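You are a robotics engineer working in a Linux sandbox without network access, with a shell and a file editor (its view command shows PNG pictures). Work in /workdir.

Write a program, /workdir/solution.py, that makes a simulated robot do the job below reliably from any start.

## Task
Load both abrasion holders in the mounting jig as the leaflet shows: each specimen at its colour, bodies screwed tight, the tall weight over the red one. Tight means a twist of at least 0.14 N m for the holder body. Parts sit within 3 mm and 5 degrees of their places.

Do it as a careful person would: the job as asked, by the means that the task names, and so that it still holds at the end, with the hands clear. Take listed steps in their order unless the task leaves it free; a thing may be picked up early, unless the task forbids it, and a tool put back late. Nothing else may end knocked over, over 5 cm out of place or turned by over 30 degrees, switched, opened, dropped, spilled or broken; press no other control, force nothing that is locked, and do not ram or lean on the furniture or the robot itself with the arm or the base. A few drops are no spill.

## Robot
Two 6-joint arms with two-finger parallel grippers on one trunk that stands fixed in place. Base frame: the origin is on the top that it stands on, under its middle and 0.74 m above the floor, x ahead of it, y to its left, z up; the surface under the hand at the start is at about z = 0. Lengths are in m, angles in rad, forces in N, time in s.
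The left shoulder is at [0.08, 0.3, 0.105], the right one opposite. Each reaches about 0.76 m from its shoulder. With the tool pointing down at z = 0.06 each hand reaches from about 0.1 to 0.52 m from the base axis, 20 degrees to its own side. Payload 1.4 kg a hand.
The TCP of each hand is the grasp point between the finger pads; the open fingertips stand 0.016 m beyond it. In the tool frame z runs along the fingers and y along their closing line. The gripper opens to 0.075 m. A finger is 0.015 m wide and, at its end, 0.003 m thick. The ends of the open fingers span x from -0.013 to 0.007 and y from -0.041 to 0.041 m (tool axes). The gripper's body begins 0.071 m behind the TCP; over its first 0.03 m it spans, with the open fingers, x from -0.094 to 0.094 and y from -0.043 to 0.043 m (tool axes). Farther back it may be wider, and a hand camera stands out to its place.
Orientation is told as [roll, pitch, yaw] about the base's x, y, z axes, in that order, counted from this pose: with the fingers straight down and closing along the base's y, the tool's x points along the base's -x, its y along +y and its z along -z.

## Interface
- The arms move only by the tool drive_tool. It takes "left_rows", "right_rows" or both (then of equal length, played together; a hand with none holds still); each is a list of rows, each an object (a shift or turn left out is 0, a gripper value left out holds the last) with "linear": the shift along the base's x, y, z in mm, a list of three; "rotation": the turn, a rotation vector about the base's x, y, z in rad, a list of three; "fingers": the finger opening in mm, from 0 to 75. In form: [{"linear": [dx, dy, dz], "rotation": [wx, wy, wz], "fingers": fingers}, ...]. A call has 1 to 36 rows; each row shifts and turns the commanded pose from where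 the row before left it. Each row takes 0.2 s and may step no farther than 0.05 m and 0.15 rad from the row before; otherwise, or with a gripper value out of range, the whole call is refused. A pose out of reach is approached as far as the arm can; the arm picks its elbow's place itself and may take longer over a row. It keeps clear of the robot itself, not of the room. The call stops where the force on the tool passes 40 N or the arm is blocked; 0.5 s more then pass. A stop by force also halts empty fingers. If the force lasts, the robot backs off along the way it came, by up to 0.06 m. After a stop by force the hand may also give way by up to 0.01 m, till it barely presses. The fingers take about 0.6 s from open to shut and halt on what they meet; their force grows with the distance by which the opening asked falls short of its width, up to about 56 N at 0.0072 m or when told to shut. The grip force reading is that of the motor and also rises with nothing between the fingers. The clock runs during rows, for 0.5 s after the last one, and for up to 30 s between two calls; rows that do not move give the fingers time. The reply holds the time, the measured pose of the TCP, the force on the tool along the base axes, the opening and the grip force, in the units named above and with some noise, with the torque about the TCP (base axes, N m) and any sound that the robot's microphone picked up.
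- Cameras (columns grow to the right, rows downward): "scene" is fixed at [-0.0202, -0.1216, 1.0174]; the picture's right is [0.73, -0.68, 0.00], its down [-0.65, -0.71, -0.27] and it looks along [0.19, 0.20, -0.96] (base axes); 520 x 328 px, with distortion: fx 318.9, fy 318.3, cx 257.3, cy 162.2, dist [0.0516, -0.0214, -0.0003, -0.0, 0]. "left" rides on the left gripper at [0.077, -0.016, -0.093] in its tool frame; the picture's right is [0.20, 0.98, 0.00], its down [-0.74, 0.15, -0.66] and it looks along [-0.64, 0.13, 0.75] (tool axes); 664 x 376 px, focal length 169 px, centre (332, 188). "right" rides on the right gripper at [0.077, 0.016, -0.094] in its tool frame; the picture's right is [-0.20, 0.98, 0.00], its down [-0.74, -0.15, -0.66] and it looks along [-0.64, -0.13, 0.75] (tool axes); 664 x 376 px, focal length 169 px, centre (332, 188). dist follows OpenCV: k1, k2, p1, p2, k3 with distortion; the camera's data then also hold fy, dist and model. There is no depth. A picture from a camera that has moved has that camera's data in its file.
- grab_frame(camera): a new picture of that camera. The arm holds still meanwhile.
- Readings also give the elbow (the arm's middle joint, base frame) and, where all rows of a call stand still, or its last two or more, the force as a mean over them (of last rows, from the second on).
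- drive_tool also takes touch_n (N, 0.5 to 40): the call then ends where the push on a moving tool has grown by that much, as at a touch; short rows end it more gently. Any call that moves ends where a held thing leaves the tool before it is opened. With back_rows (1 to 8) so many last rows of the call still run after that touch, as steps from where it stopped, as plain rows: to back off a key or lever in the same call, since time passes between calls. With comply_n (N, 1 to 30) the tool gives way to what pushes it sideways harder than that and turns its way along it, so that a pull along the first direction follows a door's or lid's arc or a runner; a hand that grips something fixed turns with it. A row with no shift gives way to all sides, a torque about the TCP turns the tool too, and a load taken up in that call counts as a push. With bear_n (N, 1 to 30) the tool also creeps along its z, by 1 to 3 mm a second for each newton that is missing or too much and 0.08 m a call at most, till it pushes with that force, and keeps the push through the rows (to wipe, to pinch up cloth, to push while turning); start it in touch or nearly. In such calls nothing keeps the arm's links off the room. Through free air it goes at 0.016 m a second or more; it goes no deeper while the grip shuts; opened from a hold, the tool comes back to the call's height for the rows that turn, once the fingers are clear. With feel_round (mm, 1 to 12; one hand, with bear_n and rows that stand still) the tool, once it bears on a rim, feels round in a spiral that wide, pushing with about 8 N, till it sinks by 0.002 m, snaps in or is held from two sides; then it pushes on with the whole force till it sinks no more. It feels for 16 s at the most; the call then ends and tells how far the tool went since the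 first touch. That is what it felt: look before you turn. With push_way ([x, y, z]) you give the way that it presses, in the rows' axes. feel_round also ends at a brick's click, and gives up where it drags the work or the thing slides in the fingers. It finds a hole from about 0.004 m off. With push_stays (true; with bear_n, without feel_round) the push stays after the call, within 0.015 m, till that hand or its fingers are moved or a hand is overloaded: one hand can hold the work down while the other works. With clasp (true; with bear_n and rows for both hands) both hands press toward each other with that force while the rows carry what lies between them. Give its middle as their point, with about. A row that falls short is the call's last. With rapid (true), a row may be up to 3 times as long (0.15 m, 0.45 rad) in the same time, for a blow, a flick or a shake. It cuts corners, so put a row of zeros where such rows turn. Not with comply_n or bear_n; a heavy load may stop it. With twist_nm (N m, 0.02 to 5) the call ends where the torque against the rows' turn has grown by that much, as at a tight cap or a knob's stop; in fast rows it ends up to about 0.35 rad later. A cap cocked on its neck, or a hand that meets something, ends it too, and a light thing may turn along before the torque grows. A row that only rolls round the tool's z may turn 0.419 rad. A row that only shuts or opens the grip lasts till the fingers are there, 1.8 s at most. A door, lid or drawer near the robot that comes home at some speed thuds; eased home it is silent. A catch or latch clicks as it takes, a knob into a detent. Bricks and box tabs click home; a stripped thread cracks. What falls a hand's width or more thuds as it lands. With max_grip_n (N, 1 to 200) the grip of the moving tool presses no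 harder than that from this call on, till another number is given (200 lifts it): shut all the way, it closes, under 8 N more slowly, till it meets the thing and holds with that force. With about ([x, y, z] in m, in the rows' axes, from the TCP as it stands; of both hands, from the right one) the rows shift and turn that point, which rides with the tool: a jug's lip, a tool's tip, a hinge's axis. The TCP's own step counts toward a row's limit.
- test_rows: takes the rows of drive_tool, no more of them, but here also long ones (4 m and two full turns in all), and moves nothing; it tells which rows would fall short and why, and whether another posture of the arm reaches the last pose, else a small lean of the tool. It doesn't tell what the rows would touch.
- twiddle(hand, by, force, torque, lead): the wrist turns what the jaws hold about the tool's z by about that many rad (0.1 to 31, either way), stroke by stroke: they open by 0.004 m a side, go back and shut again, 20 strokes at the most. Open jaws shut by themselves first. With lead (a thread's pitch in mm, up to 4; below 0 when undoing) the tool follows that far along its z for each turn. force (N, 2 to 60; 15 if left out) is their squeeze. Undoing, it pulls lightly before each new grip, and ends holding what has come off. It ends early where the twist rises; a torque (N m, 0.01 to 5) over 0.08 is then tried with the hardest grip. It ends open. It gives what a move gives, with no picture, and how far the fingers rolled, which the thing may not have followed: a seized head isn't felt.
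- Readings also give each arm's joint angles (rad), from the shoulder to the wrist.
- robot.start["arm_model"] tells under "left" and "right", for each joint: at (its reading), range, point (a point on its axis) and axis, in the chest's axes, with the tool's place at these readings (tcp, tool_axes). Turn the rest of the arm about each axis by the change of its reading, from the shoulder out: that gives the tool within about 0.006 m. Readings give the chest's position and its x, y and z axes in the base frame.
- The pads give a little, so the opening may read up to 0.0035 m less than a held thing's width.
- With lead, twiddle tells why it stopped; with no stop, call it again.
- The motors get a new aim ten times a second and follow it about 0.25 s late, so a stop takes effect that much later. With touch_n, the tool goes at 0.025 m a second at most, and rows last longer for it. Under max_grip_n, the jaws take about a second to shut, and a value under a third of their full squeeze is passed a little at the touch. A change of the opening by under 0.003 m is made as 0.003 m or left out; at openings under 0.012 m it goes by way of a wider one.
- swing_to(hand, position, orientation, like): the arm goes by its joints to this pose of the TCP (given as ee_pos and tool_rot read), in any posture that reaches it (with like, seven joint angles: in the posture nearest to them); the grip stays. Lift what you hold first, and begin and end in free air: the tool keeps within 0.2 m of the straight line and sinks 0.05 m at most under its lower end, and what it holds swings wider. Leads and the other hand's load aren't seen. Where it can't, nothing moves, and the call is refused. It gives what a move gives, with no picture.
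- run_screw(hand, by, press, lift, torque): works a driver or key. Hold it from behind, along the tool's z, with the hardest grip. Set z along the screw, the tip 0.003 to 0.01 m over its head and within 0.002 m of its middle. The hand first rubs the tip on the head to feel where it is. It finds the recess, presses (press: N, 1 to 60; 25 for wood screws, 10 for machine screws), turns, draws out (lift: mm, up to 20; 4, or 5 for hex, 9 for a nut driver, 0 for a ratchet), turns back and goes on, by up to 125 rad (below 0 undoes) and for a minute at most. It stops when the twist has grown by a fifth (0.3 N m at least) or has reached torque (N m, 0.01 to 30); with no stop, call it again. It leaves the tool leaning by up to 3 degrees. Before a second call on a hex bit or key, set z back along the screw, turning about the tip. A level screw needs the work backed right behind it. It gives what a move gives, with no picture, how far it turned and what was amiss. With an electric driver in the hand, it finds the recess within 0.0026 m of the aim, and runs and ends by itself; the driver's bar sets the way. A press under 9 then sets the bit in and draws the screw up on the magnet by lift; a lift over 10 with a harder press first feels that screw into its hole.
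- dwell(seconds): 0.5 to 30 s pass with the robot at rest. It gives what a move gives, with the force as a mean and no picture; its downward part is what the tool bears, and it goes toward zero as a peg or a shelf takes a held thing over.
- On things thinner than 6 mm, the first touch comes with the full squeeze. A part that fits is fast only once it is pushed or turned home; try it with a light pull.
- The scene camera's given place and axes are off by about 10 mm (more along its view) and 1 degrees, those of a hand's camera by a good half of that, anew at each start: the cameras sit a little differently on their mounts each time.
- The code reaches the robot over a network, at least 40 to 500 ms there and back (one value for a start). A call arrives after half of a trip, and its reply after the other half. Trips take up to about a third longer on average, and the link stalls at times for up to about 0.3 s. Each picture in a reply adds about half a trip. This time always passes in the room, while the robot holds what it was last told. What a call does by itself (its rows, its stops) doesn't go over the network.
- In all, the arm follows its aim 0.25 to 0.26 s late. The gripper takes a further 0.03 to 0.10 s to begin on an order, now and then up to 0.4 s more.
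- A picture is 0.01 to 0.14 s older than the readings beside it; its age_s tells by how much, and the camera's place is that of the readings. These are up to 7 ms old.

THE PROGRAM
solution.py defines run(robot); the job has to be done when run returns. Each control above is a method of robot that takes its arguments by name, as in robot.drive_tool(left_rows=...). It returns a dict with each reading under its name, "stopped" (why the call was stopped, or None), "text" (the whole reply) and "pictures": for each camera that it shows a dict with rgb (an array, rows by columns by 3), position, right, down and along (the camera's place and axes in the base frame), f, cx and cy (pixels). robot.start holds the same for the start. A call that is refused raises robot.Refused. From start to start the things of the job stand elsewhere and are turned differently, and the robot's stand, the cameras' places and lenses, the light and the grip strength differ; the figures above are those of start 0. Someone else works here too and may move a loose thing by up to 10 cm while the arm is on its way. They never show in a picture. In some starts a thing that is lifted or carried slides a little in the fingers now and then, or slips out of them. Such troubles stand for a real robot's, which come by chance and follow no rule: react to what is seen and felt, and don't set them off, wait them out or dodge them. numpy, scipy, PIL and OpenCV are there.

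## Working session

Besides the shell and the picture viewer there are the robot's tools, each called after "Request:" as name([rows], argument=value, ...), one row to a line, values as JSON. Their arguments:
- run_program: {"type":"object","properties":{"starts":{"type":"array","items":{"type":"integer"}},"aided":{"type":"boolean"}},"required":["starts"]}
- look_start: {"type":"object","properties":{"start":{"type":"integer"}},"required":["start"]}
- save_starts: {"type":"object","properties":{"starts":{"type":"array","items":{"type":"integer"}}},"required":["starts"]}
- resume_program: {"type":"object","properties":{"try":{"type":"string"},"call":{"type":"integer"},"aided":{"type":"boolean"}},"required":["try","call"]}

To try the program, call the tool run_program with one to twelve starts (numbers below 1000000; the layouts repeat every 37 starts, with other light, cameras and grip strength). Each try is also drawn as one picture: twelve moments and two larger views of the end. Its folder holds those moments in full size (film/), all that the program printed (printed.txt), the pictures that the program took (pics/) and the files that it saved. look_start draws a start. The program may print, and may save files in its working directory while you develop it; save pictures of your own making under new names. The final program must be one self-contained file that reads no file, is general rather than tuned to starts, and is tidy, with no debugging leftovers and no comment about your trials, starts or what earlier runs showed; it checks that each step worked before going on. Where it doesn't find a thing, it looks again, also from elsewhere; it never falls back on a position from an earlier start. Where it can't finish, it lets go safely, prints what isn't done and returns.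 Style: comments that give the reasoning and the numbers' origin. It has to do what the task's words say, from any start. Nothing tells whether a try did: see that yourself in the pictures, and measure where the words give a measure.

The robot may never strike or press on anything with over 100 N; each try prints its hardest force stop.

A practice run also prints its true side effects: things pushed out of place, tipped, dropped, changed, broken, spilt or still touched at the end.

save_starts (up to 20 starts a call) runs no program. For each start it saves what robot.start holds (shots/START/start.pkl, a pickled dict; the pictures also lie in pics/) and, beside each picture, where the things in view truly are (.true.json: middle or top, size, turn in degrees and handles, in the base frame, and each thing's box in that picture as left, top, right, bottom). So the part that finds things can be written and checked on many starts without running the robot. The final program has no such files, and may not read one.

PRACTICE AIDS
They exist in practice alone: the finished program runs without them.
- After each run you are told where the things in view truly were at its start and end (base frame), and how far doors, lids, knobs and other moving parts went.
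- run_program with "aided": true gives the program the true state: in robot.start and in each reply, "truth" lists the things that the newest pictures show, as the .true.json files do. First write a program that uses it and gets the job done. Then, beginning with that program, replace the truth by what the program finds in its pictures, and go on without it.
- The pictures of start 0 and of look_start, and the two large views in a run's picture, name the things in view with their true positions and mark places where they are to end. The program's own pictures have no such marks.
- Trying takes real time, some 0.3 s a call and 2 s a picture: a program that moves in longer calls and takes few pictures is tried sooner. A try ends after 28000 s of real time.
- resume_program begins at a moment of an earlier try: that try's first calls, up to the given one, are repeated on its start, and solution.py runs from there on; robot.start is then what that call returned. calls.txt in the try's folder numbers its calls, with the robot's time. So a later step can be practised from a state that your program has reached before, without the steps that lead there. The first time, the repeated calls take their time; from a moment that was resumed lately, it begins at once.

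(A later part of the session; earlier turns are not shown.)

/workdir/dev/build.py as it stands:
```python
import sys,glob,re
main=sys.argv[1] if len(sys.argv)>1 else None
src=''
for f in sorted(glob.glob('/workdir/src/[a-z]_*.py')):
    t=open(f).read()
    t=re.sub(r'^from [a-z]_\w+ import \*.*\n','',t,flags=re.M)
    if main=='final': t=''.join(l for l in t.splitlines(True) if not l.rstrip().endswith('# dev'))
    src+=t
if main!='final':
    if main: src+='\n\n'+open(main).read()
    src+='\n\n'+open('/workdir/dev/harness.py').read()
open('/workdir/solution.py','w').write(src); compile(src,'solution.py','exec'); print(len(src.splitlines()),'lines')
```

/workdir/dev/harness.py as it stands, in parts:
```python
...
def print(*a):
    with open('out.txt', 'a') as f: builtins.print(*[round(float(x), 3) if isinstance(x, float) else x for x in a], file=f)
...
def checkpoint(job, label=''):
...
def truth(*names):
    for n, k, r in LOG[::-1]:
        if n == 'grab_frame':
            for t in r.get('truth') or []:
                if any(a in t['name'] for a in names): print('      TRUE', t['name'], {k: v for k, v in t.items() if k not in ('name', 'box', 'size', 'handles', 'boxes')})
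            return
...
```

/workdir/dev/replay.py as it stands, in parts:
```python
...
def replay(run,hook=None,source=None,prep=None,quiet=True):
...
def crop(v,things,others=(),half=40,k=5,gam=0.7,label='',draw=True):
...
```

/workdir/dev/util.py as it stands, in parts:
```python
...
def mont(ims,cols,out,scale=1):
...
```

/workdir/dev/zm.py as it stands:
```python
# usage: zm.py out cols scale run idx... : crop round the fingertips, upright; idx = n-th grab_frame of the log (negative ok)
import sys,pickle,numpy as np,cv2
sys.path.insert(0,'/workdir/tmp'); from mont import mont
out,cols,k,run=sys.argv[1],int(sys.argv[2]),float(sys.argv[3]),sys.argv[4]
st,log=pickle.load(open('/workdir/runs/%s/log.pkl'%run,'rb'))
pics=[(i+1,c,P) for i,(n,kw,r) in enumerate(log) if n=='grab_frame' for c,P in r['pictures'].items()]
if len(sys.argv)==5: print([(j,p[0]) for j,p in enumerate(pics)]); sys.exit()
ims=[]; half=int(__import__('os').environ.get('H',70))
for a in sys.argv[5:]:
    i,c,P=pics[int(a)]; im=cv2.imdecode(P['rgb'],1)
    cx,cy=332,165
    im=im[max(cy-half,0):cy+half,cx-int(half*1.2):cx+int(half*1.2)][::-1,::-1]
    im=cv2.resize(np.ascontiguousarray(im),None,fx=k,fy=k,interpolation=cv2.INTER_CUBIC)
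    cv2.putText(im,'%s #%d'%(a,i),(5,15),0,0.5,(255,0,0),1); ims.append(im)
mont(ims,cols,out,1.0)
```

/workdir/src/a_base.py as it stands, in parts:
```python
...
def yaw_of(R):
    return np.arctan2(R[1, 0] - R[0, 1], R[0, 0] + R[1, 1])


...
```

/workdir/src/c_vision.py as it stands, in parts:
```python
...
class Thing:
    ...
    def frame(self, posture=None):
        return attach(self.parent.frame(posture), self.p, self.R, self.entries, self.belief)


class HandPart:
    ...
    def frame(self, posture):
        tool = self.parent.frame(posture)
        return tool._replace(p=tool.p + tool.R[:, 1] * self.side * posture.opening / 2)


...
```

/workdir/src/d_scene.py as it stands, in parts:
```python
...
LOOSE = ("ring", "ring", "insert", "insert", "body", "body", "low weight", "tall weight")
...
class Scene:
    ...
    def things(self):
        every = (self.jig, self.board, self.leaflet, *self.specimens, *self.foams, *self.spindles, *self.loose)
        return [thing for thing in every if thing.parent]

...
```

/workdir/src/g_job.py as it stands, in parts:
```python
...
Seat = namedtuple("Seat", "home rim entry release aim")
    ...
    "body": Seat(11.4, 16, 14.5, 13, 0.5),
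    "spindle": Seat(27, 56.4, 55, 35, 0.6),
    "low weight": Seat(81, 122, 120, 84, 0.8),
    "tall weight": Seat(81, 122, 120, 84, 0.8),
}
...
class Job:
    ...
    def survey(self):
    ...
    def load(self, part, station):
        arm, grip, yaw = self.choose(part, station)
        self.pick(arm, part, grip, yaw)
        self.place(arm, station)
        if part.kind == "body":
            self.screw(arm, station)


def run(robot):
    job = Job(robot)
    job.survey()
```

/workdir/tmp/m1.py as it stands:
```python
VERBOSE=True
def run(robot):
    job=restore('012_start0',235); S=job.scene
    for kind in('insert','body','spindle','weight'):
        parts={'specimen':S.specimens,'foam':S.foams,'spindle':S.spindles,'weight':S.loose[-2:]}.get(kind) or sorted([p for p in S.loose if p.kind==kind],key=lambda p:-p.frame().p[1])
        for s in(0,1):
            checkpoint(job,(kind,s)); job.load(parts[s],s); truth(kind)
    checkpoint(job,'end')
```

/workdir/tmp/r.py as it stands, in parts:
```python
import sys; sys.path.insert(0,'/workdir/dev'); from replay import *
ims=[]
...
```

```bash
cd /workdir && awk '/ck 546/,0' runs/021_start0/out.txt | cut -c1-220; python dev/zm.py x 1 1 021_start0 | tr ')' '\n' | tail -22 | tr '\n' ' '
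```

```text
== ck 546 ('weight', 0)
  choose low weight 0 1.761 ('left', array([1.65, 0.12, 0.24]))
      fit low weight 0.61 78 0.7 True
      fit low weight 0.51 77 1.2 True
      settle left [-0.6 -0.   0.7  0.  -0.3 -0.7]
      fit low weight 0.52 77 1.5 True
   gripped low weight 0.054 56.3
      fit low weight 0.50 60 0.9 True
      fit jig 0.69 208 1.3 True
      fit board 0.57 194 1.3 True
      fit low weight 0.44 62 1.1 True
      fit body 0.45 101 1.0 True
      fit spindle 0.26 58 2.2 True
      fit jig 0.66 196 1.6 True
      fit board 0.57 192 2.1 True
      fit low weight 0.45 62 0.4 True
      settle left [-1.1  1.  -4.5  5.1 -2.9  2.1]
      settle left [ 0.  -0.1  1.9  2.2 -2.4 13. ]
      fit jig 0.67 204 0.4 True
      fit board 0.58 192 1.9 True
      fit low weight 0.41 62 0.6 True
      settle left [-0.   0.   2.   2.9 -3.3 11.9]
    dipped low weight 115.335 [0.035 0.296] [ 0.019 -0.009] [-1.2, 1.9, -1.6]
    lowered low weight 88.03 [-2.349  1.448] [-0.009  0.007] [2.5, 0.9, 4.4]
    wrung low weight 87.963 [-1.637  0.143] [-0.01   0.008] [-2.3, 2.0, 3.3]
      fit jig 0.68 197 1.3 True
      fit board 0.52 151 2.2 True
      fit low weight 0.44 53 0.5 True
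    seen low weight 88.088 [-1.83  -0.019] [-0.009  0.009] [-2.3, 2.0, 3.3]
      fit jig 0.66 197 1.0 True
      fit board 0.53 153 2.0 True
      fit low weight 0.61 68 2.9 True
    placed low weight 86.61 [0. 0.] [ 0.007 -0.006] [-4.7, 2.3, -4.0]
      TRUE low loading weight {'centre': [0.291, 0.164, 0.111], 'yaw': -97.0, 'tilt': 0, 'foot_top_z': [0.101, 0.121]}
      TRUE tall loading weight {'centre': [0.294, -0.097, 0.016], 'yaw': -47.0, 'tilt': 0, 'foot_top_z': [0.0, 0.031]}
== ck 569 ('weight', 1)
  choose tall weight 1 0.783 ('left', array([0.67, 0.12, 0.24]))
      fit jig 0.75 25 1.5 False
      fit tall weight 0.63 85 0.7 True
      fit jig 0.75 29 1.2 False
      fit tall weight 0.60 85 2.1 True
      settle left [ 1.1  0.7 -3.8  2.4  0.1  0.8]
      settle left [-0.4  0.  -0.3  0.9  9.1 -1.4]
      fit jig 0.73 29 2.0 False
      fit tall weight 0.53 84 1.1 True
   gripped tall weight 0.054 56.3
      fit jig 0.74 28 1.8 False
      fit tall weight 0.53 68 1.2 True
      fit jig 0.68 114 1.2 True
      fit board 0.52 60 1.4 False
      fit tall weight 0.51 67 0.4 True
      fit body 0.46 103 0.4 True
      fit spindle 0.25 60 2.0 True
      fit jig 0.68 111 1.5 True
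      fit board 0.50 55 3.0 False
      fit tall weight 0.51 67 0.9 True
      settle left [-0.7  2.  -4.5 -2.3 -4.1  0.2]
      settle left [-0.7  0.8 -3.5 -6.3 -1.9 11.7]
      settle left [-0.3  0.6 -3.4 -7.  -4.  13.3]
      settle left [-0.4  0.2 -3.4 -9.  -3.2 19.4]
      settle left [-0.3  0.2 -3.3 -8.5 -3.3 17. ]
      settle left [-0.3  0.2 -3.1 -8.3 -3.1 16.9]
      settle left [-0.3  0.3 -3.2 -8.4 -3.2 17. ]
      settle left [-0.2  0.5 -3.1 -7.2 -3.7 13.6]
      settle left [-0.6  0.6 -3.1 -7.9 -3.  14.1]
      settle left [-0.8  1.  -2.9 -8.7 -4.5 14.5]
      fit jig 0.69 111 3.2 True
      fit board 0.51 56 1.7 False
      fit tall weight 0.50 67 0.7 True
      settle left [-1.1  1.3 -3.5 -8.7 -4.8 14. ]
      settle left [ -1.2   1.2  -3.4 -10.3  -5.5  13.8]
      settle left [ -1.1   1.1  -3.3 -11.5  -6.8  15. ]
      settle left [ -1.1   1.1  -3.2 -11.4  -6.7  14.9]
      settle left [ -1.    1.   -3.2 -13.6  -8.3  14.3]
      settle left [ -0.7   1.   -3.  -15.8 -12.3  10.1]
      settle left [-1.8  1.8 -3.9 -5.9 -1.6 13. ]
      settle left [ -0.8   0.7  -2.8 -13.3  -8.3  13.3]
      settle left [ -0.7   0.9  -2.7 -13.   -9.4  12.9]
      settle left [ -0.7   0.8  -2.6 -17.7 -12.8  12.6]
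      fit jig 0.68 113 2.8 True
      fit board 0.51 57 1.0 False
      fit tall weight 0.50 67 0.7 True
      settle left [ -1.2   1.3  -3.3 -17.1 -14.1  13.7]
      settle left [-1.7  1.4 -3.9 -1.5  3.2 12.8]
      settle left [-1.4  1.2 -3.4 -3.3  1.  11.2]
      settle left [-1.2  1.3 -3.1 -3.4 -0.6 10.5]
      settle left [-1.   1.1 -2.9 -5.4 -2.7  9.8]
      settle left [-1.   1.2 -2.7 -7.7 -5.3  7.5]
      settle left [-0.8  1.3 -2.7 -6.9 -6.   6.8]
      settle left [ -1.1   1.4  -3.  -11.9  -9.8   7.7]
      settle left [-1.5  1.3 -3.6 -4.1  0.2  9. ]
      settle left [-1.   1.5 -2.9 -8.  -7.1  5.8]
      fit jig 0.69 111 2.4 True
      fit board 0.53 55 1.6 False
      fit tall weight 0.50 67 0.7 True
      settle left [-1.3  1.7 -3.4 -7.6 -6.9  4.9]
      settle left [ -1.7   1.4  -3.4 -11.8  -7.6   7.3]
      settle left [-1.5  1.5 -4.4 -2.9 -0.4  1.8]
      settle left [-1.3  1.4 -3.4 -3.9 -2.   0.3]
      settle left [-1.2  1.6 -2.9 -7.4 -6.7 -1.1]
      settle left [ -1.2   1.4  -2.8 -11.3  -9.4  -0. ]
      settle left [-1.6  1.6 -3.7 -5.7 -3.   1.3]
      settle left [-1.5  1.6 -2.5 -7.7 -5.6  2.6]
      settle left [ -1.3   1.5  -2.2 -13.5 -11.6   3.7]
      settle left [-1.4  1.3 -3.3 -5.8 -2.5  7.5]
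    dipped tall weight 74.797 [ 4.702 -2.221] [ 0.072 -0.082] [-0.3, 0.0, -4.4]
      fit jig 0.70 120 2.3 True
      fit tall weight -0.02 51 0.4 False
    seen tall weight 73.812 [ 4.256 -2.694] [ 0.074 -0.081] [-0.3, 0.0, -4.4]
      fit jig 0.67 151 2.4 True
      fit tall weight 0.21 74 3.8 False
    placed tall weight 80.975 [0. 0.] [ 0.037 -0.018] [-6.3, 4.9, -2.4]
      TRUE low loading weight {'centre': [0.291, 0.164, 0.111], 'yaw': -97.0, 'tilt': 0, 'foot_top_z': [0.101, 0.121]}
      TRUE tall loading weight {'centre': [0.444, -0.009, 0.016], 'yaw': 32.0, 'tilt': 0, 'foot_top_z': [0.0, 0.031]}
== ck 628 end
, (66, 311 , (67, 313 , (68, 315 , (69, 317 , (70, 320 , (71, 322 , (72, 324 , (73, 326 , (74, 330 , (75, 334 , (76, 336 , (77, 338 , (78, 341 , (79, 344 , (80, 346 , (81, 348 , (82, 358 , (83, 368 , (84, 378 , (85, 389 , (86, 393 ] 
```

```bash
cd /workdir && python - <<'E'
import pickle,numpy as np
np.set_printoptions(precision=4,suppress=True,linewidth=200)
st,log=pickle.load(open('runs/021_start0/log.pkl','rb'))
for i,(n,k,r) in list(enumerate(log))[-10:]:
    print(i+1,n,{a:(len(b) if isinstance(b,list) else b) for a,b in k.items()},r.get('left_ee_pos'),r.get('left_gripper_width'),r.get('left_wrist_force'),r.get('stopped'),[ (a,b) for a,b in r.items() if 'sound' in a or 'hear' in a])
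    if n=='grab_frame': print([(t['name'],t['centre'],t.get('tilt')) for t in r['truth'] if 'tall' in t['name']])
print(log[-6][2]['text'])
print(list(log[-6][2].keys()))
E
H=100 python dev/zm.py tmp/a.png 3 2 021_start0 80 81 83 84 85 86; cat runs/021_start0/calls.txt | tail -12; ls runs/021_start0
```

```text
384 drive_tool {'left_rows': 4} [0.289, 0.0477, 0.1697] 0.0537 [1.8, -2.1, 11.3] None []
385 drive_tool {'left_rows': 4} [0.289, 0.0475, 0.1678] 0.0537 [-2.7, 2.3, 15.5] None []
386 drive_tool {'left_rows': 4} [0.2891, 0.0474, 0.1675] 0.0537 [-4.3, 2.6, 14.6] None []
387 drive_tool {'left_rows': 4} [0.2894, 0.0482, 0.1695] 0.0537 [1.2, -3.4, 11.9] None []
388 drive_tool {'left_rows': 7} [0.2926, 0.0443, 0.1137] 0.0513 [-0.3, 0.0, -4.4] None []
389 grab_frame {'camera': 'left'} None None None None []
[('tall loading weight', [0.296, 0.05, 0.103], 83)]
390 drive_tool {'left_rows': 2} [0.3012, 0.0345, 0.0876] 0.0513 [2.5, -1.8, -2.8] None []
391 drive_tool {'left_rows': 4, 'max_grip_n': 200} [0.2886, 0.0487, 0.0859] 0.0683 [1.8, -1.5, 0.9] None []
392 drive_tool {'left_rows': 5} [0.2826, 0.0563, 0.0951] 0.0683 [-6.3, 4.9, -2.4] None []
393 grab_frame {'camera': 'left'} None None None None []
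[('tall loading weight', [0.444, -0.009, 0.016], 0)]
clock: 968.6
left_ee_pos: [0.2926, 0.0443, 0.1137]
left_tool_rot: [0.007, -0.181, -0.755]
left_wrist_force: [-0.3, 0.0, -4.4]
left_mean force: [0.38, -1.04, -3.82]
left_ft_torque: [-0.01, 0.05, 0.02]
left_gripper_width: 0.0513
left_finger_force: 55.7
left_joint angles: [0.833, 0.283, 0.0, 1.532, 1.147, 1.592, 0.077]
left_elbow: [0.1231, 0.2309, 0.359]
right_ee_pos: [0.1837, -0.4557, 0.2346]
right_tool_rot: [0.0, -0.318, -0.899]
right_wrist_force: [0.5, 0.0, -0.6]
right_mean force: [-0.03, 0.03, 0.1]
right_ft_torque: [0.01, 0.01, 0.01]
right_gripper_width: 0.0748
right_finger_force: 0.0
right_joint angles: [-0.899, -0.295, 0.0, 1.614, 1.504, 1.571, -0.002]
right_elbow: [0.0251, -0.2561, 0.358]
left joints allow a turn about the tool's z of: [2.094, -2.094]
chest position: [0.0001, -0.0003, 0.105]
chest axes: [[1.0, 0.0, 0.0], [0.0, 1.0, 0.0], [0.0, 0.0, 1.0]]
['stopped', 'text', 'clock', 'left_ee_pos', 'left_tool_rot', 'left_wrist_force', 'left_mean force', 'left_ft_torque', 'left_gripper_width', 'left_finger_force', 'left_joint angles', 'left_elbow', 'right_ee_pos', 'right_tool_rot', 'right_wrist_force', 'right_mean force', 'right_ft_torque', 'right_gripper_width', 'right_finger_force', 'right_joint angles', 'right_elbow', "left joints allow a turn about the tool's z of", 'chest position', 'chest axes', 'truth', 'pictures']
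617 959.0 s drive_tool
618 960.5 s drive_tool
619 962.0 s drive_tool
620 963.5 s drive_tool
621 965.1 s drive_tool
622 966.5 s drive_tool
623 968.6 s drive_tool
624 968.8 s grab_frame
625 970.1 s drive_tool
626 971.8 s drive_tool
627 973.5 s drive_tool
628 973.7 s grab_frame
calls.txt
ck_235.pkl
ck_267.pkl
ck_292.pkl
ck_396.pkl
ck_496.pkl
ck_520.pkl
ck_546.pkl
ck_569.pkl
ck_628.pkl
film
film.png
log.pkl
out.txt
pics
printed.txt
solution.py
```

View /workdir/tmp/a.png

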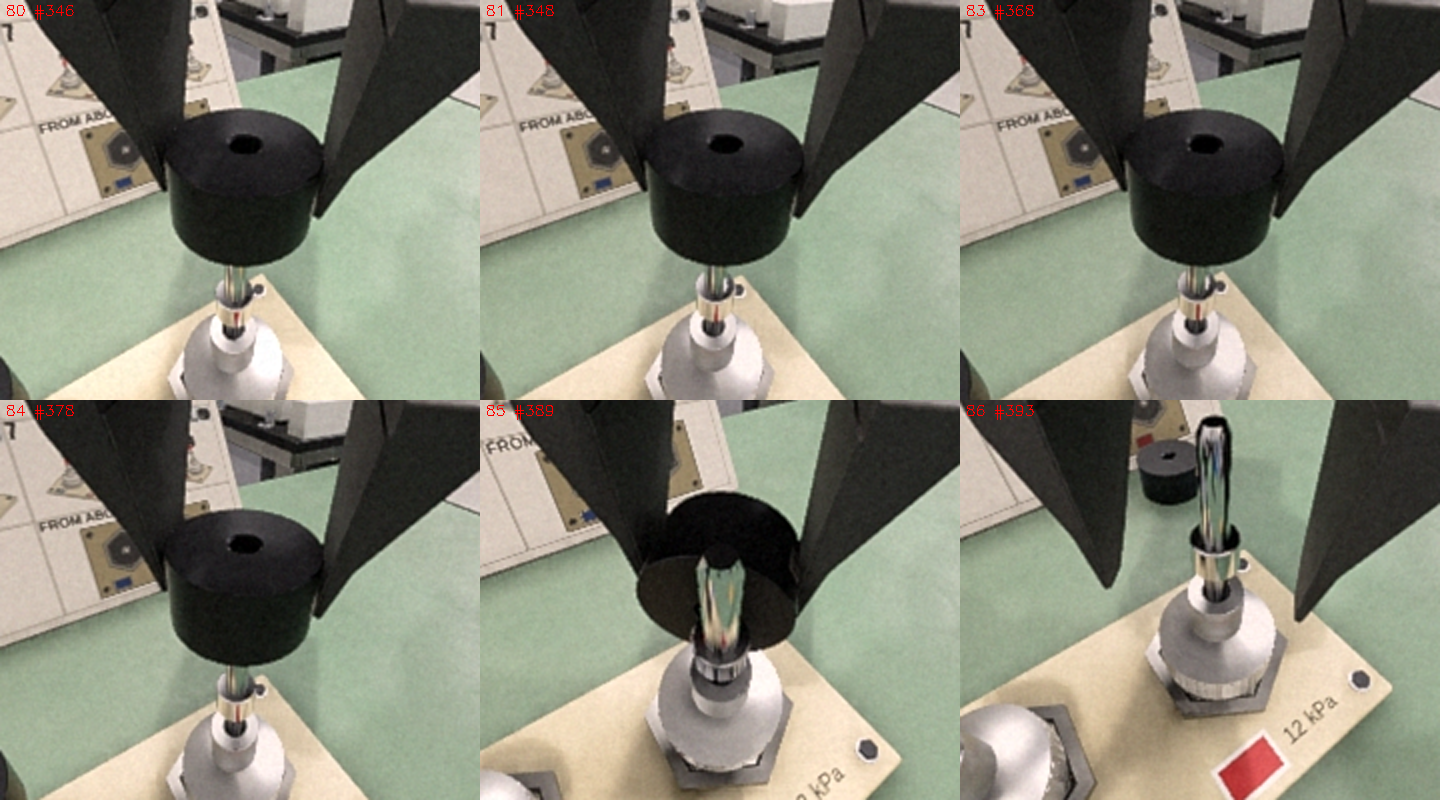

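```bash
cd /workdir && python - <<'E'
import re
p='src/g_job.py'; s=open(p).read()
s=s.replace('''    "spindle": Seat(27, 56.4, 55, 35, 0.6),
    "low weight": Seat(81, 122, 120, 84, 0.8),
    "tall weight": Seat(81, 122, 120, 84, 0.8),''','''    "spindle": Seat(35, 56.4, 55, 39, 0.6),
    "low weight": Seat(89, 130, 129, 92, 0.8),
    "tall weight": Seat(89, 130, 129, 92, 0.8),''')
s=s.replace('''def run(robot):
    job = Job(robot)
    job.survey()''','''    def steps(self):
        """The leaflet's steps in their order, each for both places of the jig."""
        scene = self.scene
        for kind in ("ring", "specimen", "foam", "insert", "body", "spindle", "weight"):
            if kind == "specimen":
                parts = [scene.specimens[scene.colours[scene.board].index(c)] for c in scene.colours[scene.jig]]
            elif kind == "weight":
                parts = [scene.loose[LOOSE.index("tall weight" if c == "red" else "low weight")] for c in scene.colours[scene.jig]]
            else:
                parts = sorted((p for p in scene.things() if p.kind == kind), key=lambda p: -p.frame().p[1])
            yield from zip(parts, (0, 1))


def run(robot):
    job = Job(robot)
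    job.survey()''')
open(p,'w').write(s)
open('tmp/m1.py','w').write('''VERBOSE=True
def run(robot):
    job=Job(robot); job.survey()
    print([ (p.kind,p.parent and p.frame().p) for p in job.scene.loose])
    for part,s in job.steps():
        checkpoint(job,(part.kind,s)); job.load(part,s); truth(part.kind.split()[0])
    checkpoint(job,'end')
''')
E
python dev/build.py tmp/m1.py
```

```text
1619 lines
```

Request:
run_program(starts=[1,3,4,5,6,7,8,9,10,11], aided=true)

```text
start 1: the program ran to its end; ended at 140 s after 95 calls; force stops 0; side effects: ab ring is still touched; picture: runs/022_start1/film.png
truly, at the start (base frame, m): holder ring middle [0.287, 0.289, 0.008], turned 46.0 degrees; blue specimen disc middle [0.387, 0.379, 0.021], turned -94.0 degrees; foam disc middle [0.446, 0.375, 0.022], turned -94.0 degrees; holder insert middle [0.489, -0.213, 0.01], turned -48.0 degrees; holder spindle middle [0.378, 0.257, 0.058], turned -94.0 degrees; low loading weight middle [0.455, 0.148, 0.01], turned -162.0 degrees; holder ring middle [0.207, 0.11, 0.008], turned 33.0 degrees; red specimen disc middle [0.383, 0.319, 0.021], turned -94.0 degrees; foam disc middle [0.442, 0.315, 0.022], turned -94.0 degrees; holder insert middle [0.173, -0.026, 0.01], turned -22.0 degrees; holder spindle middle [0.439, 0.254, 0.058], turned -94.0 degrees; tall loading weight middle [0.46, -0.073, 0.016], turned -154.0 degrees; holder body middle [0.336, -0.068, 0.024], turned -47.0 degrees; holder body middle [0.304, -0.259, 0.024], turned -34.0 degrees; specimen board middle [0.412, 0.317, 0.017], turned -94.0 degrees; leaflet middle [0.616, 0.137, 0.133], turned -90.0 degrees
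truly, at the end (base frame, m): holder ring middle [0.34, 0.165, 0.02], turned -31.0 degrees; blue specimen disc middle [0.387, 0.379, 0.021], turned -94.0 degrees; foam disc middle [0.446, 0.375, 0.022], turned -94.0 degrees; holder insert middle [0.489, -0.213, 0.01], turned -48.0 degrees; holder spindle middle [0.378, 0.257, 0.058], turned -94.0 degrees; low loading weight middle [0.455, 0.148, 0.01], turned -162.0 degrees; holder ring middle [0.342, 0.054, 0.025], turned 45.0 degrees; red specimen disc middle [0.383, 0.319, 0.021], turned -94.0 degrees; foam disc middle [0.442, 0.315, 0.022], turned -94.0 degrees; holder insert middle [0.173, -0.026, 0.01], turned -22.0 degrees; holder spindle middle [0.439, 0.254, 0.058], turned -94.0 degrees; tall loading weight middle [0.46, -0.073, 0.016], turned -154.0 degrees; holder body middle [0.336, -0.068, 0.024], turned -47.0 degrees; holder body middle [0.304, -0.259, 0.024], turned -34.0 degrees; specimen board middle [0.412, 0.317, 0.017], turned -94.0 degrees; leaflet middle [0.616, 0.137, 0.133], turned -90.0 degrees
(arm, station)
    ~~~~~~~~~~^^^^^^^^^^^^^^
  File "solution.py", line 1441, in place
    raise Trouble(f"the {kind} doesn't go into its place")
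<run_path>.Trouble: the ring doesn't go into its place

calls 95 pictures 35 real 808s cpu 62s

start 3: the program ran to its end; ended at 634 s after 375 calls; force stops 0; side effects: none; picture: runs/022_start3/film.png
truly, at the start (base frame, m): holder ring middle [0.195, 0.186, 0.008], turned 156.0 degrees; blue specimen disc middle [0.268, 0.439, 0.021], turned -73.0 degrees; foam disc middle [0.326, 0.457, 0.022], turned -73.0 degrees; holder insert middle [0.324, -0.037, 0.01], turned -89.0 degrees; holder spindle middle [0.303, 0.322, 0.058], turned -73.0 degrees; low loading weight middle [0.464, -0.004, 0.01], turned -139.0 degrees; holder ring middle [0.416, 0.186, 0.008], turned 122.0 degrees; red specimen disc middle [0.285, 0.382, 0.021], turned -73.0 degrees; foam disc middle [0.343, 0.399, 0.022], turned -73.0 degrees; holder insert middle [0.367, -0.15, 0.01], turned 50.0 degrees; holder spindle middle [0.361, 0.34, 0.058], turned -73.0 degrees; tall loading weight middle [0.444, -0.113, 0.016], turned -157.0 degrees; holder body middle [0.577, -0.217, 0.024], turned 76.0 degrees; holder body middle [0.153, 0.057, 0.024], turned -158.0 degrees; specimen board middle [0.314, 0.39, 0.017], turned -73.0 degrees; leaflet middle [0.619, 0.135, 0.133], turned -92.0 degrees
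truly, at the end (base frame, m): holder ring middle [0.34, 0.055, 0.02], turned 148.0 degrees; holder spindle middle [0.303, 0.322, 0.058], turned -73.0 degrees; low loading weight middle [0.464, -0.004, 0.01], turned -139.0 degrees; holder ring middle [0.34, 0.165, 0.02], turned 88.0 degrees; holder insert middle [0.34, 0.054, 0.028], turned 45.0 degrees; tall loading weight middle [0.444, -0.113, 0.016], turned -157.0 degrees; holder body middle [0.577, -0.217, 0.024], turned 76.0 degrees; holder body middle [0.34, 0.165, 0.045], turned -112.0 degrees; specimen board middle [0.314, 0.39, 0.017], turned -73.0 degrees; leaflet middle [0.619, 0.135, 0.133], turned -92.0 degrees
          ~~~~~~~~~~~^^^^^^^^^^^^^^^
  File "solution.py", line 1340, in choose
    raise Trouble(f"no arm can take the {kind} to its place")
<run_path>.Trouble: no arm can take the body to its place

calls 375 pictures 110 real 1549s cpu 76s

start 4: the program ran to its end; ended at 862 s after 538 calls; force stops 0; side effects: none; picture: runs/022_start4/film.png
truly, at the start (base frame, m): holder ring middle [0.375, 0.33, 0.008], turned -131.0 degrees; blue specimen disc middle [0.39, 0.201, 0.021], turned -99.0 degrees; foam disc middle [0.45, 0.192, 0.022], turned -99.0 degrees; holder insert middle [0.113, -0.18, 0.01], turned -57.0 degrees; holder spindle middle [0.372, 0.081, 0.058], turned -99.0 degrees; low loading weight middle [0.357, -0.418, 0.01], turned 135.0 degrees; holder ring middle [0.229, 0.017, 0.008], turned 3.0 degrees; red specimen disc middle [0.381, 0.142, 0.021], turned -99.0 degrees; foam disc middle [0.44, 0.133, 0.022], turned -99.0 degrees; holder insert middle [0.251, -0.103, 0.01], turned 64.0 degrees; holder spindle middle [0.431, 0.072, 0.058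], turned -99.0 degrees; tall loading weight middle [0.2, -0.376, 0.016], turned 86.0 degrees; holder body middle [0.368, -0.25, 0.024], turned -99.0 degrees; holder body middle [0.449, -0.018, 0.024], turned -38.0 degrees; specimen board middle [0.411, 0.137, 0.017], turned -99.0 degrees; leaflet middle [0.615, -0.123, 0.133], turned -89.0 degrees
truly, at the end (base frame, m): holder ring middle [0.34, -0.035, 0.02], turned 148.0 degrees; holder spindle middle [0.376, 0.074, 0.058], turned -102.0 degrees; low loading weight middle [0.357, -0.418, 0.01], turned 135.0 degrees; holder ring middle [0.34, -0.145, 0.02], turned 28.0 degrees; holder spindle middle [0.435, 0.067, 0.058], turned -101.0 degrees; tall loading weight middle [0.2, -0.376, 0.016], turned 86.0 degrees; holder body middle [0.34, -0.145, 0.045], turned -100.0 degrees; holder body middle [0.34, -0.035, 0.045], turned -49.0 degrees; specimen board middle [0.414, 0.132, 0.017], turned -98.0 degrees; leaflet middle [0.615, -0.123, 0.133], turned -89.0 degrees
rt, grip, yaw)
    ~~~~~~~~~^^^^^^^^^^^^^^^^^^^^^^
  File "solution.py", line 1357, in pick
    raise Trouble(f"the {part.kind} isn't where it was")
<run_path>.Trouble: the spindle isn't where it was

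calls 538 pictures 132 real 1926s cpu 89s

start 5: the program ran to its end; ended at 940 s after 541 calls; force stops 0; side effects: none; picture: runs/022_start5/film.png
truly, at the start (base frame, m): holder ring middle [0.179, 0.156, 0.008], turned -32.0 degrees; blue specimen disc middle [0.334, 0.285, 0.021], turned -75.0 degrees; foam disc middle [0.392, 0.3, 0.022], turned -75.0 degrees; holder insert middle [0.37, -0.301, 0.01], turned -179.0 degrees; holder spindle middle [0.366, 0.167, 0.058], turned -75.0 degrees; low loading weight middle [0.455, -0.107, 0.01], turned 90.0 degrees; holder ring middle [0.267, 0.421, 0.008], turned 39.0 degrees; red specimen disc middle [0.35, 0.227, 0.021], turned -75.0 degrees; foam disc middle [0.408, 0.243, 0.022], turned -75.0 degrees; holder insert middle [0.231, -0.085, 0.01], turned -176.0 degrees; holder spindle middle [0.424, 0.183, 0.058], turned -75.0 degrees; tall loading weight middle [0.487, -0.294, 0.016], turned -37.0 degrees; holder body middle [0.211, -0.199, 0.024], turned 83.0 degrees; holder body middle [0.371, -0.201, 0.024], turned 62.0 degrees; specimen board middle [0.379, 0.235, 0.017], turned -75.0 degrees; leaflet middle [0.609, -0.011, 0.133], turned -88.0 degrees
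truly, at the end (base frame, m): holder ring middle [0.34, -0.045, 0.02], turned -32.0 degrees; holder spindle middle [0.374, 0.167, 0.058], turned -75.0 degrees; low loading weight middle [0.455, -0.107, 0.01], turned 90.0 degrees; holder ring middle [0.34, 0.065, 0.02], turned -31.0 degrees; red specimen disc middle [0.355, 0.226, 0.021], turned -73.0 degrees; holder spindle middle [0.481, 0.099, 0.009], turned 31.0 degrees; tall loading weight middle [0.487, -0.294, 0.016], turned -37.0 degrees; holder body middle [0.34, 0.065, 0.045], turned 130.0 degrees; holder body middle [0.34, -0.045, 0.045], turned 98.0 degrees; specimen board middle [0.384, 0.235, 0.017], turned -72.0 degrees; leaflet middle [0.609, -0.011, 0.133], turned -88.0 degrees
rt, grip, yaw)
    ~~~~~~~~~^^^^^^^^^^^^^^^^^^^^^^
  File "solution.py", line 1357, in pick
    raise Trouble(f"the {part.kind} isn't where it was")
<run_path>.Trouble: the spindle isn't where it was

calls 541 pictures 132 real 1975s cpu 83s

start 6: the program ran to its end; ended at 128 s after 75 calls; force stops 0; side effects: ab ring is still touched; picture: runs/022_start6/film.png
truly, at the start (base frame, m): holder ring middle [0.066, 0.152, 0.008], turned 13.0 degrees; blue specimen disc middle [0.341, 0.312, 0.021], turned -79.0 degrees; foam disc middle [0.4, 0.323, 0.022], turned -79.0 degrees; holder insert middle [0.224, 0.005, 0.01], turned 115.0 degrees; holder spindle middle [0.365, 0.192, 0.058], turned -79.0 degrees; low loading weight middle [0.411, -0.241, 0.01], turned -135.0 degrees; holder ring middle [0.237, 0.162, 0.008], turned -5.0 degrees; red specimen disc middle [0.353, 0.253, 0.021], turned -79.0 degrees; foam disc middle [0.412, 0.264, 0.022], turned -79.0 degrees; holder insert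 middle [0.323, -0.128, 0.01], turned -69.0 degrees; holder spindle middle [0.423, 0.204, 0.058], turned -79.0 degrees; tall loading weight middle [0.248, -0.166, 0.016], turned -112.0 degrees; holder body middle [0.433, -0.057, 0.024], turned 40.0 degrees; holder body middle [0.225, -0.319, 0.024], turned -138.0 degrees; specimen board middle [0.382, 0.259, 0.017], turned -79.0 degrees; leaflet middle [0.609, 0.04, 0.133], turned -93.0 degrees
truly, at the end (base frame, m): holder ring middle [0.066, 0.152, 0.008], turned 13.0 degrees; blue specimen disc middle [0.341, 0.312, 0.021], turned -79.0 degrees; foam disc middle [0.4, 0.323, 0.022], turned -79.0 degrees; holder insert middle [0.224, 0.005, 0.01], turned 115.0 degrees; holder spindle middle [0.365, 0.192, 0.058], turned -79.0 degrees; low loading weight middle [0.411, -0.241, 0.01], turned -135.0 degrees; holder ring middle [0.34, 0.065, 0.023], turned -29.0 degrees; red specimen disc middle [0.353, 0.253, 0.021], turned -79.0 degrees; foam disc middle [0.412, 0.264, 0.022], turned -79.0 degrees; holder insert middle [0.323, -0.128, 0.01], turned -69.0 degrees; holder spindle middle [0.423, 0.204, 0.058], turned -79.0 degrees; tall loading weight middle [0.248, -0.166, 0.016], turned -112.0 degrees; holder body middle [0.433, -0.057, 0.024], turned 40.0 degrees; holder body middle [0.225, -0.319, 0.024], turned -138.0 degrees; specimen board middle [0.382, 0.259, 0.017], turned -79.0 degrees; leaflet middle [0.609, 0.04, 0.133], turned -93.0 degrees
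(arm, station)
    ~~~~~~~~~~^^^^^^^^^^^^^^
  File "solution.py", line 1441, in place
    raise Trouble(f"the {kind} doesn't go into its place")
<run_path>.Trouble: the ring doesn't go into its place

calls 75 pictures 27 real 788s cpu 59s

start 7: the program ran to its end; ended at 382 s after 238 calls; force stops 0; side effects: ab foam is still touched; ab foam does not stay where it was left; picture: runs/022_start7/film.png
truly, at the start (base frame, m): holder ring middle [0.301, 0.226, 0.008], turned 140.0 degrees; blue specimen disc middle [0.418, 0.182, 0.021], turned -94.0 degrees; foam disc middle [0.478, 0.178, 0.022], turned -94.0 degrees; holder insert middle [0.344, -0.251, 0.01], turned -23.0 degrees; holder spindle middle [0.41, 0.061, 0.058], turned -94.0 degrees; low loading weight middle [0.461, -0.25, 0.01], turned 75.0 degrees; holder ring middle [0.204, -0.211, 0.008], turned 15.0 degrees; red specimen disc middle [0.414, 0.122, 0.021], turned -94.0 degrees; foam disc middle [0.474, 0.118, 0.022], turned -94.0 degrees; holder insert middle [0.212, -0.131, 0.01], turned 65.0 degrees; holder spindle middle [0.469, 0.057, 0.058], turned -94.0 degrees; tall loading weight middle [0.462, -0.45, 0.016], turned 175.0 degrees; holder body middle [0.199, 0.025, 0.024], turned 59.0 degrees; holder body middle [0.408, -0.343, 0.024], turned 18.0 degrees; specimen board middle [0.444, 0.12, 0.017], turned -94.0 degrees; leaflet middle [0.629, -0.09, 0.133], turned -90.0 degrees
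truly, at the end (base frame, m): holder ring middle [0.34, -0.035, 0.02], turned 90.0 degrees; foam disc middle [0.341, -0.035, 0.017], turned -116.0 degrees; holder insert middle [0.344, -0.251, 0.01], turned -23.0 degrees; holder spindle middle [0.414, 0.055, 0.058], turned -92.0 degrees; low loading weight middle [0.461, -0.25, 0.01], turned 75.0 degrees; holder ring middle [0.34, -0.145, 0.02], turned 30.0 degrees; red specimen disc middle [0.34, -0.147, 0.023], turned -104.0 degrees; foam disc middle [0.342, -0.142, 0.026], turned -125.0 degrees; holder insert middle [0.212, -0.131, 0.01], turned 65.0 degrees; holder spindle middle [0.473, 0.05, 0.058], turned -96.0 degrees; tall loading weight middle [0.462, -0.45, 0.016], turned 175.0 degrees; holder body middle [0.199, 0.025, 0.024], turned 59.0 degrees; holder body middle [0.408, -0.343, 0.024], turned 18.0 degrees; specimen board middle [0.448, 0.114, 0.017], turned -94.0 degrees; leaflet middle [0.629, -0.09, 0.133], turned -90.0 degrees
s stopped: {reply['stopped'] or reply[short[0]]}")
<run_path>.Trouble: the left arm was stopped: stopped in row 4 (left hand): the held thing left the tool; the commanded pose is now the measured one

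calls 238 pictures 76 real 1139s cpu 70s

start 8: the simulator could not run this start; take another

start 9: the program ran to its end; ended at 78 s after 41 calls; force stops 0; side effects: none; picture: runs/022_start9/film.png
truly, at the start (base frame, m): holder ring middle [0.418, 0.109, 0.008], turned -167.0 degrees; blue specimen disc middle [0.3, 0.353, 0.021], turned -85.0 degrees; foam disc middle [0.36, 0.358, 0.022], turned -85.0 degrees; holder insert middle [0.357, -0.187, 0.01], turned -145.0 degrees; holder spindle middle [0.311, 0.232, 0.058], turned -85.0 degrees; low loading weight middle [0.471, -0.007, 0.01], turned -22.0 degrees; holder ring middle [0.029, 0.165, 0.008], turned 37.0 degrees; red specimen disc middle [0.305, 0.293, 0.021], turned -85.0 degrees; foam disc middle [0.365, 0.299, 0.022], turned -85.0 degrees; holder insert middle [0.268, -0.144, 0.01], turned 23.0 degrees; holder spindle middle [0.37, 0.237, 0.058], turned -85.0 degrees; tall loading weight middle [0.429, -0.264, 0.016], turned 98.0 degrees; holder body middle [0.34, -0.271, 0.024], turned -154.0 degrees; specimen board middle [0.335, 0.296, 0.017], turned -85.0 degrees; leaflet middle [0.621, 0.02, 0.133], turned -89.0 degrees
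truly, at the end (base frame, m): holder ring middle [0.418, 0.109, 0.008], turned -167.0 degrees; blue specimen disc middle [0.3, 0.353, 0.021], turned -85.0 degrees; foam disc middle [0.36, 0.358, 0.022], turned -85.0 degrees; holder insert middle [0.357, -0.187, 0.01], turned -145.0 degrees; holder spindle middle [0.311, 0.232, 0.058], turned -85.0 degrees; low loading weight middle [0.471, -0.007, 0.01], turned -22.0 degrees; red specimen disc middle [0.305, 0.293, 0.021], turned -85.0 degrees; foam disc middle [0.365, 0.299, 0.022], turned -85.0 degrees; holder insert middle [0.268, -0.144, 0.01], turned 23.0 degrees; holder spindle middle [0.37, 0.237, 0.058], turned -85.0 degrees; tall loading weight middle [0.429, -0.264, 0.016], turned 98.0 degrees; holder body middle [0.34, -0.271, 0.024], turned -154.0 degrees; holder body middle [0.218, -0.402, 0.024], turned 153.0 degrees; specimen board middle [0.335, 0.296, 0.017], turned -85.0 degrees
{self.name} arm was stopped: {reply['stopped'] or reply[short[0]]}")
<run_path>.Trouble: the left arm was stopped: row 20 (row 20: the arm would meet the robot's body; short by 0.016 m and 0.087 rad)

calls 41 pictures 16 real 716s cpu 55s

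start 10: the simulator could not run this start; take another

start 11: the program ran to its end; ended at 119 s after 76 calls; force stops 0; side effects: ab ring is still touched; picture: runs/022_start11/film.png
truly, at the start (base frame, m): holder ring middle [0.106, 0.17, 0.008], turned 158.0 degrees; blue specimen disc middle [0.223, 0.149, 0.021], turned -57.0 degrees; foam disc middle [0.274, 0.181, 0.022], turned -57.0 degrees; holder insert middle [0.621, -0.24, 0.01], turned 69.0 degrees; holder spindle middle [0.289, 0.046, 0.058], turned -57.0 degrees; low loading weight middle [0.462, -0.045, 0.01], turned -146.0 degrees; holder ring middle [0.247, -0.153, 0.008], turned -142.0 degrees; red specimen disc middle [0.256, 0.098, 0.021], turned -57.0 degrees; foam disc middle [0.306, 0.131, 0.022], turned -57.0 degrees; holder insert middle [0.551, -0.093, 0.01], turned -162.0 degrees; holder spindle middle [0.34, 0.078, 0.058], turned -57.0 degrees; tall loading weight middle [0.58, -0.164, 0.016], turned -50.0 degrees; holder body middle [0.413, -0.266, 0.024], turned 23.0 degrees; holder body middle [0.479, -0.403, 0.024], turned -91.0 degrees; specimen board middle [0.281, 0.114, 0.017], turned -57.0 degrees; leaflet middle [0.567, 0.102, 0.133], turned -44.0 degrees
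truly, at the end (base frame, m): holder ring middle [0.332, -0.061, 0.029], turned 152.0 degrees; blue specimen disc middle [0.223, 0.149, 0.021], turned -57.0 degrees; foam disc middle [0.274, 0.181, 0.022], turned -57.0 degrees; holder insert middle [0.621, -0.24, 0.01], turned 69.0 degrees; holder spindle middle [0.289, 0.046, 0.058], turned -57.0 degrees; low loading weight middle [0.462, -0.045, 0.01], turned -146.0 degrees; holder ring middle [0.247, -0.153, 0.008], turned -142.0 degrees; red specimen disc middle [0.256, 0.098, 0.021], turned -57.0 degrees; foam disc middle [0.306, 0.131, 0.022], turned -57.0 degrees; holder insert middle [0.551, -0.093, 0.01], turned -162.0 degrees; holder spindle middle [0.34, 0.078, 0.058], turned -57.0 degrees; holder body middle [0.413, -0.266, 0.024], turned 23.0 degrees; holder body middle [0.479, -0.403, 0.024], turned -91.0 degrees; specimen board middle [0.281, 0.114, 0.017], turned -57.0 degrees; leaflet middle [0.567, 0.102, 0.133], turned -44.0 degrees
(arm, station)
    ~~~~~~~~~~^^^^^^^^^^^^^^
  File "solution.py", line 1441, in place
    raise Trouble(f"the {kind} doesn't go into its place")
<run_path>.Trouble: the ring doesn't go into its place

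calls 76 pictures 27 real 781s cpu 56s
```

```bash
cd /workdir; for s in 1 6 11; do echo "#### $s"; awk '/== ck/{n++} n>=1' runs/022_start$s/out.txt | grep -v "fit jig\|fit board\|^  File\|^    [a-z~_^]*[(~^]" | tail -42 | cut -c1-170; done
```

```text
#### 1
      settle left [ 0.6 -0.3  1.  -1.7 -7.4 -2. ]
      fit ring 0.38 123 1.1 True
      settle left [-0.1 -0.2  1.1 -1.1 -5.6 -1.2]
    dipped ring 1.152 [-1.107  0.495] [ 0.016 -0.004] [-1.9, 1.5, 1.8]
      fit ring 0.34 110 1.2 True
    seen ring 1.004 [-0.561  0.249] [ 0.017 -0.006] [-1.9, 1.5, 1.8]
      fit ring 0.39 140 2.5 True
    placed ring -0.372 [-0.799 -0.217] [ 0.078 -0.035] [-1.2, -1.7, -3.8]
      TRUE holder ring {'centre': [0.34, 0.165, 0.02], 'yaw': -31.0, 'tilt': 0, 'foot_top_z': [0.012, 0.028]}
      TRUE holder ring {'centre': [0.207, 0.11, 0.008], 'yaw': 33.0, 'tilt': 0, 'foot_top_z': [0.0, 0.016]}
== ck 66 ('ring', 1)
  choose ring 1 0.488 ('left', array([0.49, 0.  , 0.  ]))
      fit ring 0.38 155 1.3 True
      fit ring 0.31 152 2.1 True
      settle left [-0.3  1.1 -1.9  0.9  1.3  2.6]
      settle left [ 0.5  0.1  0.4 -6.4 -5.4  4.6]
      fit ring 0.31 151 2.3 True
   gripped ring 0.044 49.5
      fit ring 0.40 127 2.0 True
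      fit ring 0.34 126 1.0 True
      fit ring 0.32 127 1.3 True
      settle left [ 0.3 -0.3 -3.   0.6 -2.3 -2.6]
    dipped ring 5.383 [-0.581  0.303] [-0.001  0.005] [-0.9, 1.7, 3.5]
    blocked ring 5.182 [-0.467  0.235] [-0.001  0.005] [-0.9, 1.7, 3.5]
      fit ring 0.24 127 0.9 False
      settle left [-0.  -0.1  2.8  0.7 -1.6 -1.3]
    dipped ring 5.044 [ 0.454 -0.138] [-0.002 -0.001] [-3.4, 4.4, 0.5]
    blocked ring 5.028 [ 0.463 -0.143] [-0.002 -0.001] [-3.4, 4.4, 0.5]
      fit ring 0.24 127 0.9 False
      settle left [-0.2 -0.6  2.  -3.   1.4  0.5]
    dipped ring 5.393 [-0.47   1.177] [-0.002 -0.002] [-3.6, 2.9, 1.5]
    blocked ring 5.28 [-0.418  1.146] [-0.002 -0.002] [-3.6, 2.9, 1.5]
      fit ring 0.27 127 1.3 True
      settle left [-0.6 -0.4 -0.1  0.9  4.9  0.3]
    dipped ring 5.004 [ 0.893 -0.23 ] [-0.007  0.003] [-4.9, 4.4, 0.4]
    blocked ring 5.003 [ 0.894 -0.23 ] [-0.007  0.003] [-4.9, 4.4, 0.4]
Traceback (most recent call last):
<run_path>.Trouble: the ring doesn't go into its place

#### 6
== ck 40 ('ring', 0)
  choose ring 0 0.498 ('left', array([0.5, 0. , 0. ]))
      fit ring 0.38 158 0.2 True
      fit ring 0.39 154 1.5 True
      settle left [-0.1  0.5 -1.8 -1.4 -4.2 -1.4]
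      settle left [ 0.5  0.  -0.3 -3.4 -6.6 -1.2]
      fit ring 0.41 150 1.8 True
   gripped ring 0.043 58.9
      fit ring 0.46 126 1.9 True
      fit ring 0.48 126 1.4 True
      fit ring 0.41 126 2.1 True
      settle left [-1.1 -1.2  2.6 -1.6  4.5  0.7]
      settle left [-0.3 -0.5  2.2 -2.2  2.7  1.7]
      fit ring 0.42 126 1.4 True
      settle left [-0.1 -0.3  2.4 -1.4  5.7 -0.3]
    dipped ring 2.971 [-0.398  0.126] [-0.004  0.   ] [-1.5, 3.4, 1.6]
    blocked ring 4.043 [-1.052  0.614] [-0.005  0.   ] [-1.5, 3.4, 1.6]
      fit ring 0.41 126 1.0 True
      settle left [-0.1  0.2  1.4 -1.2  6.  -2.5]
    dipped ring 3.74 [ 0.134 -0.42 ] [-0.001 -0.004] [-6.1, 5.3, -2.6]
    blocked ring 4.251 [-0.075 -0.272] [-0.001 -0.004] [-6.1, 5.3, -2.6]
      fit ring 0.42 126 0.8 True
      settle left [ 0.5 -0.4 -0.2 -5.5  1.7 -0.7]
    dipped ring 4.098 [-1.183  0.66 ] [-0.002 -0.003] [-0.4, -0.7, 2.1]
    blocked ring 4.371 [-1.31   0.751] [-0.002 -0.003] [-0.4, -0.7, 2.1]
      fit ring 0.42 126 0.7 True
      settle left [-0.3  1.5 -0.4  2.2  0.5  5.9]
      settle left [-0.6  1.1 -1.2 -1.5  0.5  4.4]
      settle left [ 0.3 -0.5 -0.7 -9.8  0.  -7.7]
      fit ring 0.44 126 0.7 True
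      settle left [-0.2 -0.4 -0.4 -8.8  2.9 -7.3]
    dipped ring 4.049 [0.191 0.098] [ 0.001 -0.01 ] [-3.5, 4.4, -0.5]
    blocked ring 4.301 [0.093 0.162] [ 0.001 -0.01 ] [-3.5, 4.4, -0.5]
Traceback (most recent call last):
<run_path>.Trouble: the ring doesn't go into its place

#### 11
== ck 40 ('ring', 0)
  choose ring 0 0.694 ('left', array([0.61, 0.08, 0.12]))
      fit ring 0.49 153 0.9 True
      fit ring 0.45 151 0.6 True
      settle left [ 0.2 -0.2 -2.2  2.8 -3.  -3. ]
      settle left [-0.2  0.6  1.  -8.  -6.7 -0.2]
      fit ring 0.46 147 1.2 True
   gripped ring 0.043 54.2
      fit ring 0.29 126 3.8 True
      fit ring 0.30 133 3.1 True
      fit ring 0.32 120 0.9 True
      settle left [  0.4  -5.8   8.9 -16.5  -6.3   5.3]
      settle left [-0.1  1.3  7.5 12.1 -4.4  1.2]
      settle left [ 0.7 -0.5  1.9  8.  -4.9 -0.6]
      settle left [ 0.5 -0.3  1.7  8.6 -4.7  1. ]
      fit ring 0.31 133 1.0 True
      settle left [ 0.3  0.4  1.7  9.5 -1.9  3.1]
    dipped ring 6.03 [ 0.302 -1.173] [-0.003  0.016] [-2.0, 4.8, -0.5]
    blocked ring 5.462 [ 0.517 -1.429] [-0.003  0.016] [-2.0, 4.8, -0.5]
      fit ring 0.31 134 0.9 True
      settle left [-0.8  1.5  0.3  9.3  1.9 -1.8]
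      settle left [-1.   1.2  0.   7.5  3.   0.3]
      settle left [ 0.2 -0.5  0.1  1.7 -0.9  1. ]
      fit ring 0.31 136 1.0 True
      settle left [ 0.2 -0.2 -0.2  1.4 -0.4  1.3]
    dipped ring 8.059 [-0.364  0.147] [-0.003  0.002] [-4.0, 5.4, -2.2]
    blocked ring 6.9 [ 0.127 -0.439] [-0.003  0.002] [-4.0, 5.4, -2.2]
      fit ring 0.32 136 0.9 True
      settle left [ 0.   0.1  2.2 -1.7 -1.4 -0.9]
    dipped ring 4.361 [ 0.9   -1.342] [-0.005  0.006] [-0.3, 0.2, 0.8]
    blocked ring 4.553 [ 0.83 -1.26] [-0.005  0.006] [-0.3, 0.2, 0.8]
      fit ring 0.33 136 0.9 True
      settle left [-0.3  0.4 -2.2  0.9  2.5  0.1]
    dipped ring 3.48 [-0.992  1.412] [ 0.006 -0.009] [-5.0, 4.7, -1.1]
    blocked ring 3.956 [-1.1    1.535] [ 0.006 -0.009] [-5.0, 4.7, -1.1]
Traceback (most recent call last):
<run_path>.Trouble: the ring doesn't go into its place
```

```bash
cd /workdir && cat > dev/see.py <<'E'
"""see.py run kind first last [half scale cols]: replay; print believed vs true and crop each fit of that kind within calls first..last -> tmp/a.png"""
import sys; sys.path.insert(0,'/workdir/dev'); from replay import *
run,kind,first,last=sys.argv[1],sys.argv[2],int(sys.argv[3]),int(sys.argv[4])
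half,k,cols=[int(a) for a in sys.argv[5:8]] or (45,4,4)
ims=[]
def hook(G,v,t,good,n):
    if n>last: raise End()
    if kind in t.kind and n>=first:
        f=t.frame(v.posture); c=f.p+f.R[:,2]*t.shape.corners[:,2].max()/2
        tr=sorted([(np.linalg.norm(np.subtract(x['centre'],c)),x['centre'],x['yaw'],x['tilt']) for x in G.LAST.get('truth') or [] if kind in x['name']])[:1]
        print(n,good,(c*1000).round(1),'yaw %.1f tilt %.1f'%(np.degrees(G.yaw_of(f.R))%60,np.degrees(np.arccos(f.R[2,2]))),'sw %.3f'%G.JOB.belief.x[t.swell][0],[(x[1],x[2]%60,x[3]) for x in tr])
        ims.append(crop(v,[t],G.SCENE.things(),half,k,label=str(n),draw=not os.environ.get('RAW')))
replay(run,hook); mont(ims,cols,'tmp/a.png',1.0)
E
time python dev/see.py 022_start1 ring 66 90
```

```text
66 True [329.9 164.7  19.2] yaw 31.0 tilt 4.9 sw 0.012 [([0.34, 0.165, 0.02], 29.0, 0)]
68 True [196.4 111.2   7.6] yaw 30.0 tilt 0.0 sw -0.019 [([0.207, 0.11, 0.008], 33.0, 0)]
70 True [196.4 111.    7.6] yaw 31.0 tilt 0.0 sw -0.019 [([0.207, 0.11, 0.008], 33.0, 0)]
73 True [196.5 110.9   7.6] yaw 31.4 tilt 0.0 sw -0.018 [([0.207, 0.11, 0.008], 33.0, 0)]
76 True [197.2 110.6  35.5] yaw 30.7 tilt 0.1 sw 0.004 [([0.208, 0.11, 0.035], 46.0, 1)]
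78 True [330.7  54.6  42. ] yaw 30.0 tilt 0.6 sw 0.001 [([0.341, 0.054, 0.042], 45.0, 1)]
80 True [331.2  54.   33.1] yaw 30.2 tilt 1.4 sw -0.000 [([0.342, 0.053, 0.033], 45.0, 1)]
84 False [330.7  54.5  27.2] yaw 30.1 tilt 0.5 sw 0.000 [([0.341, 0.054, 0.027], 45.0, 1)]
89 False [331.  55.  28.] yaw 30.0 tilt 0.6 sw 0.001 [([0.342, 0.054, 0.028], 45.0, 1)]

real	0m15.677s
user	0m16.280s
sys	0m0.393s
```

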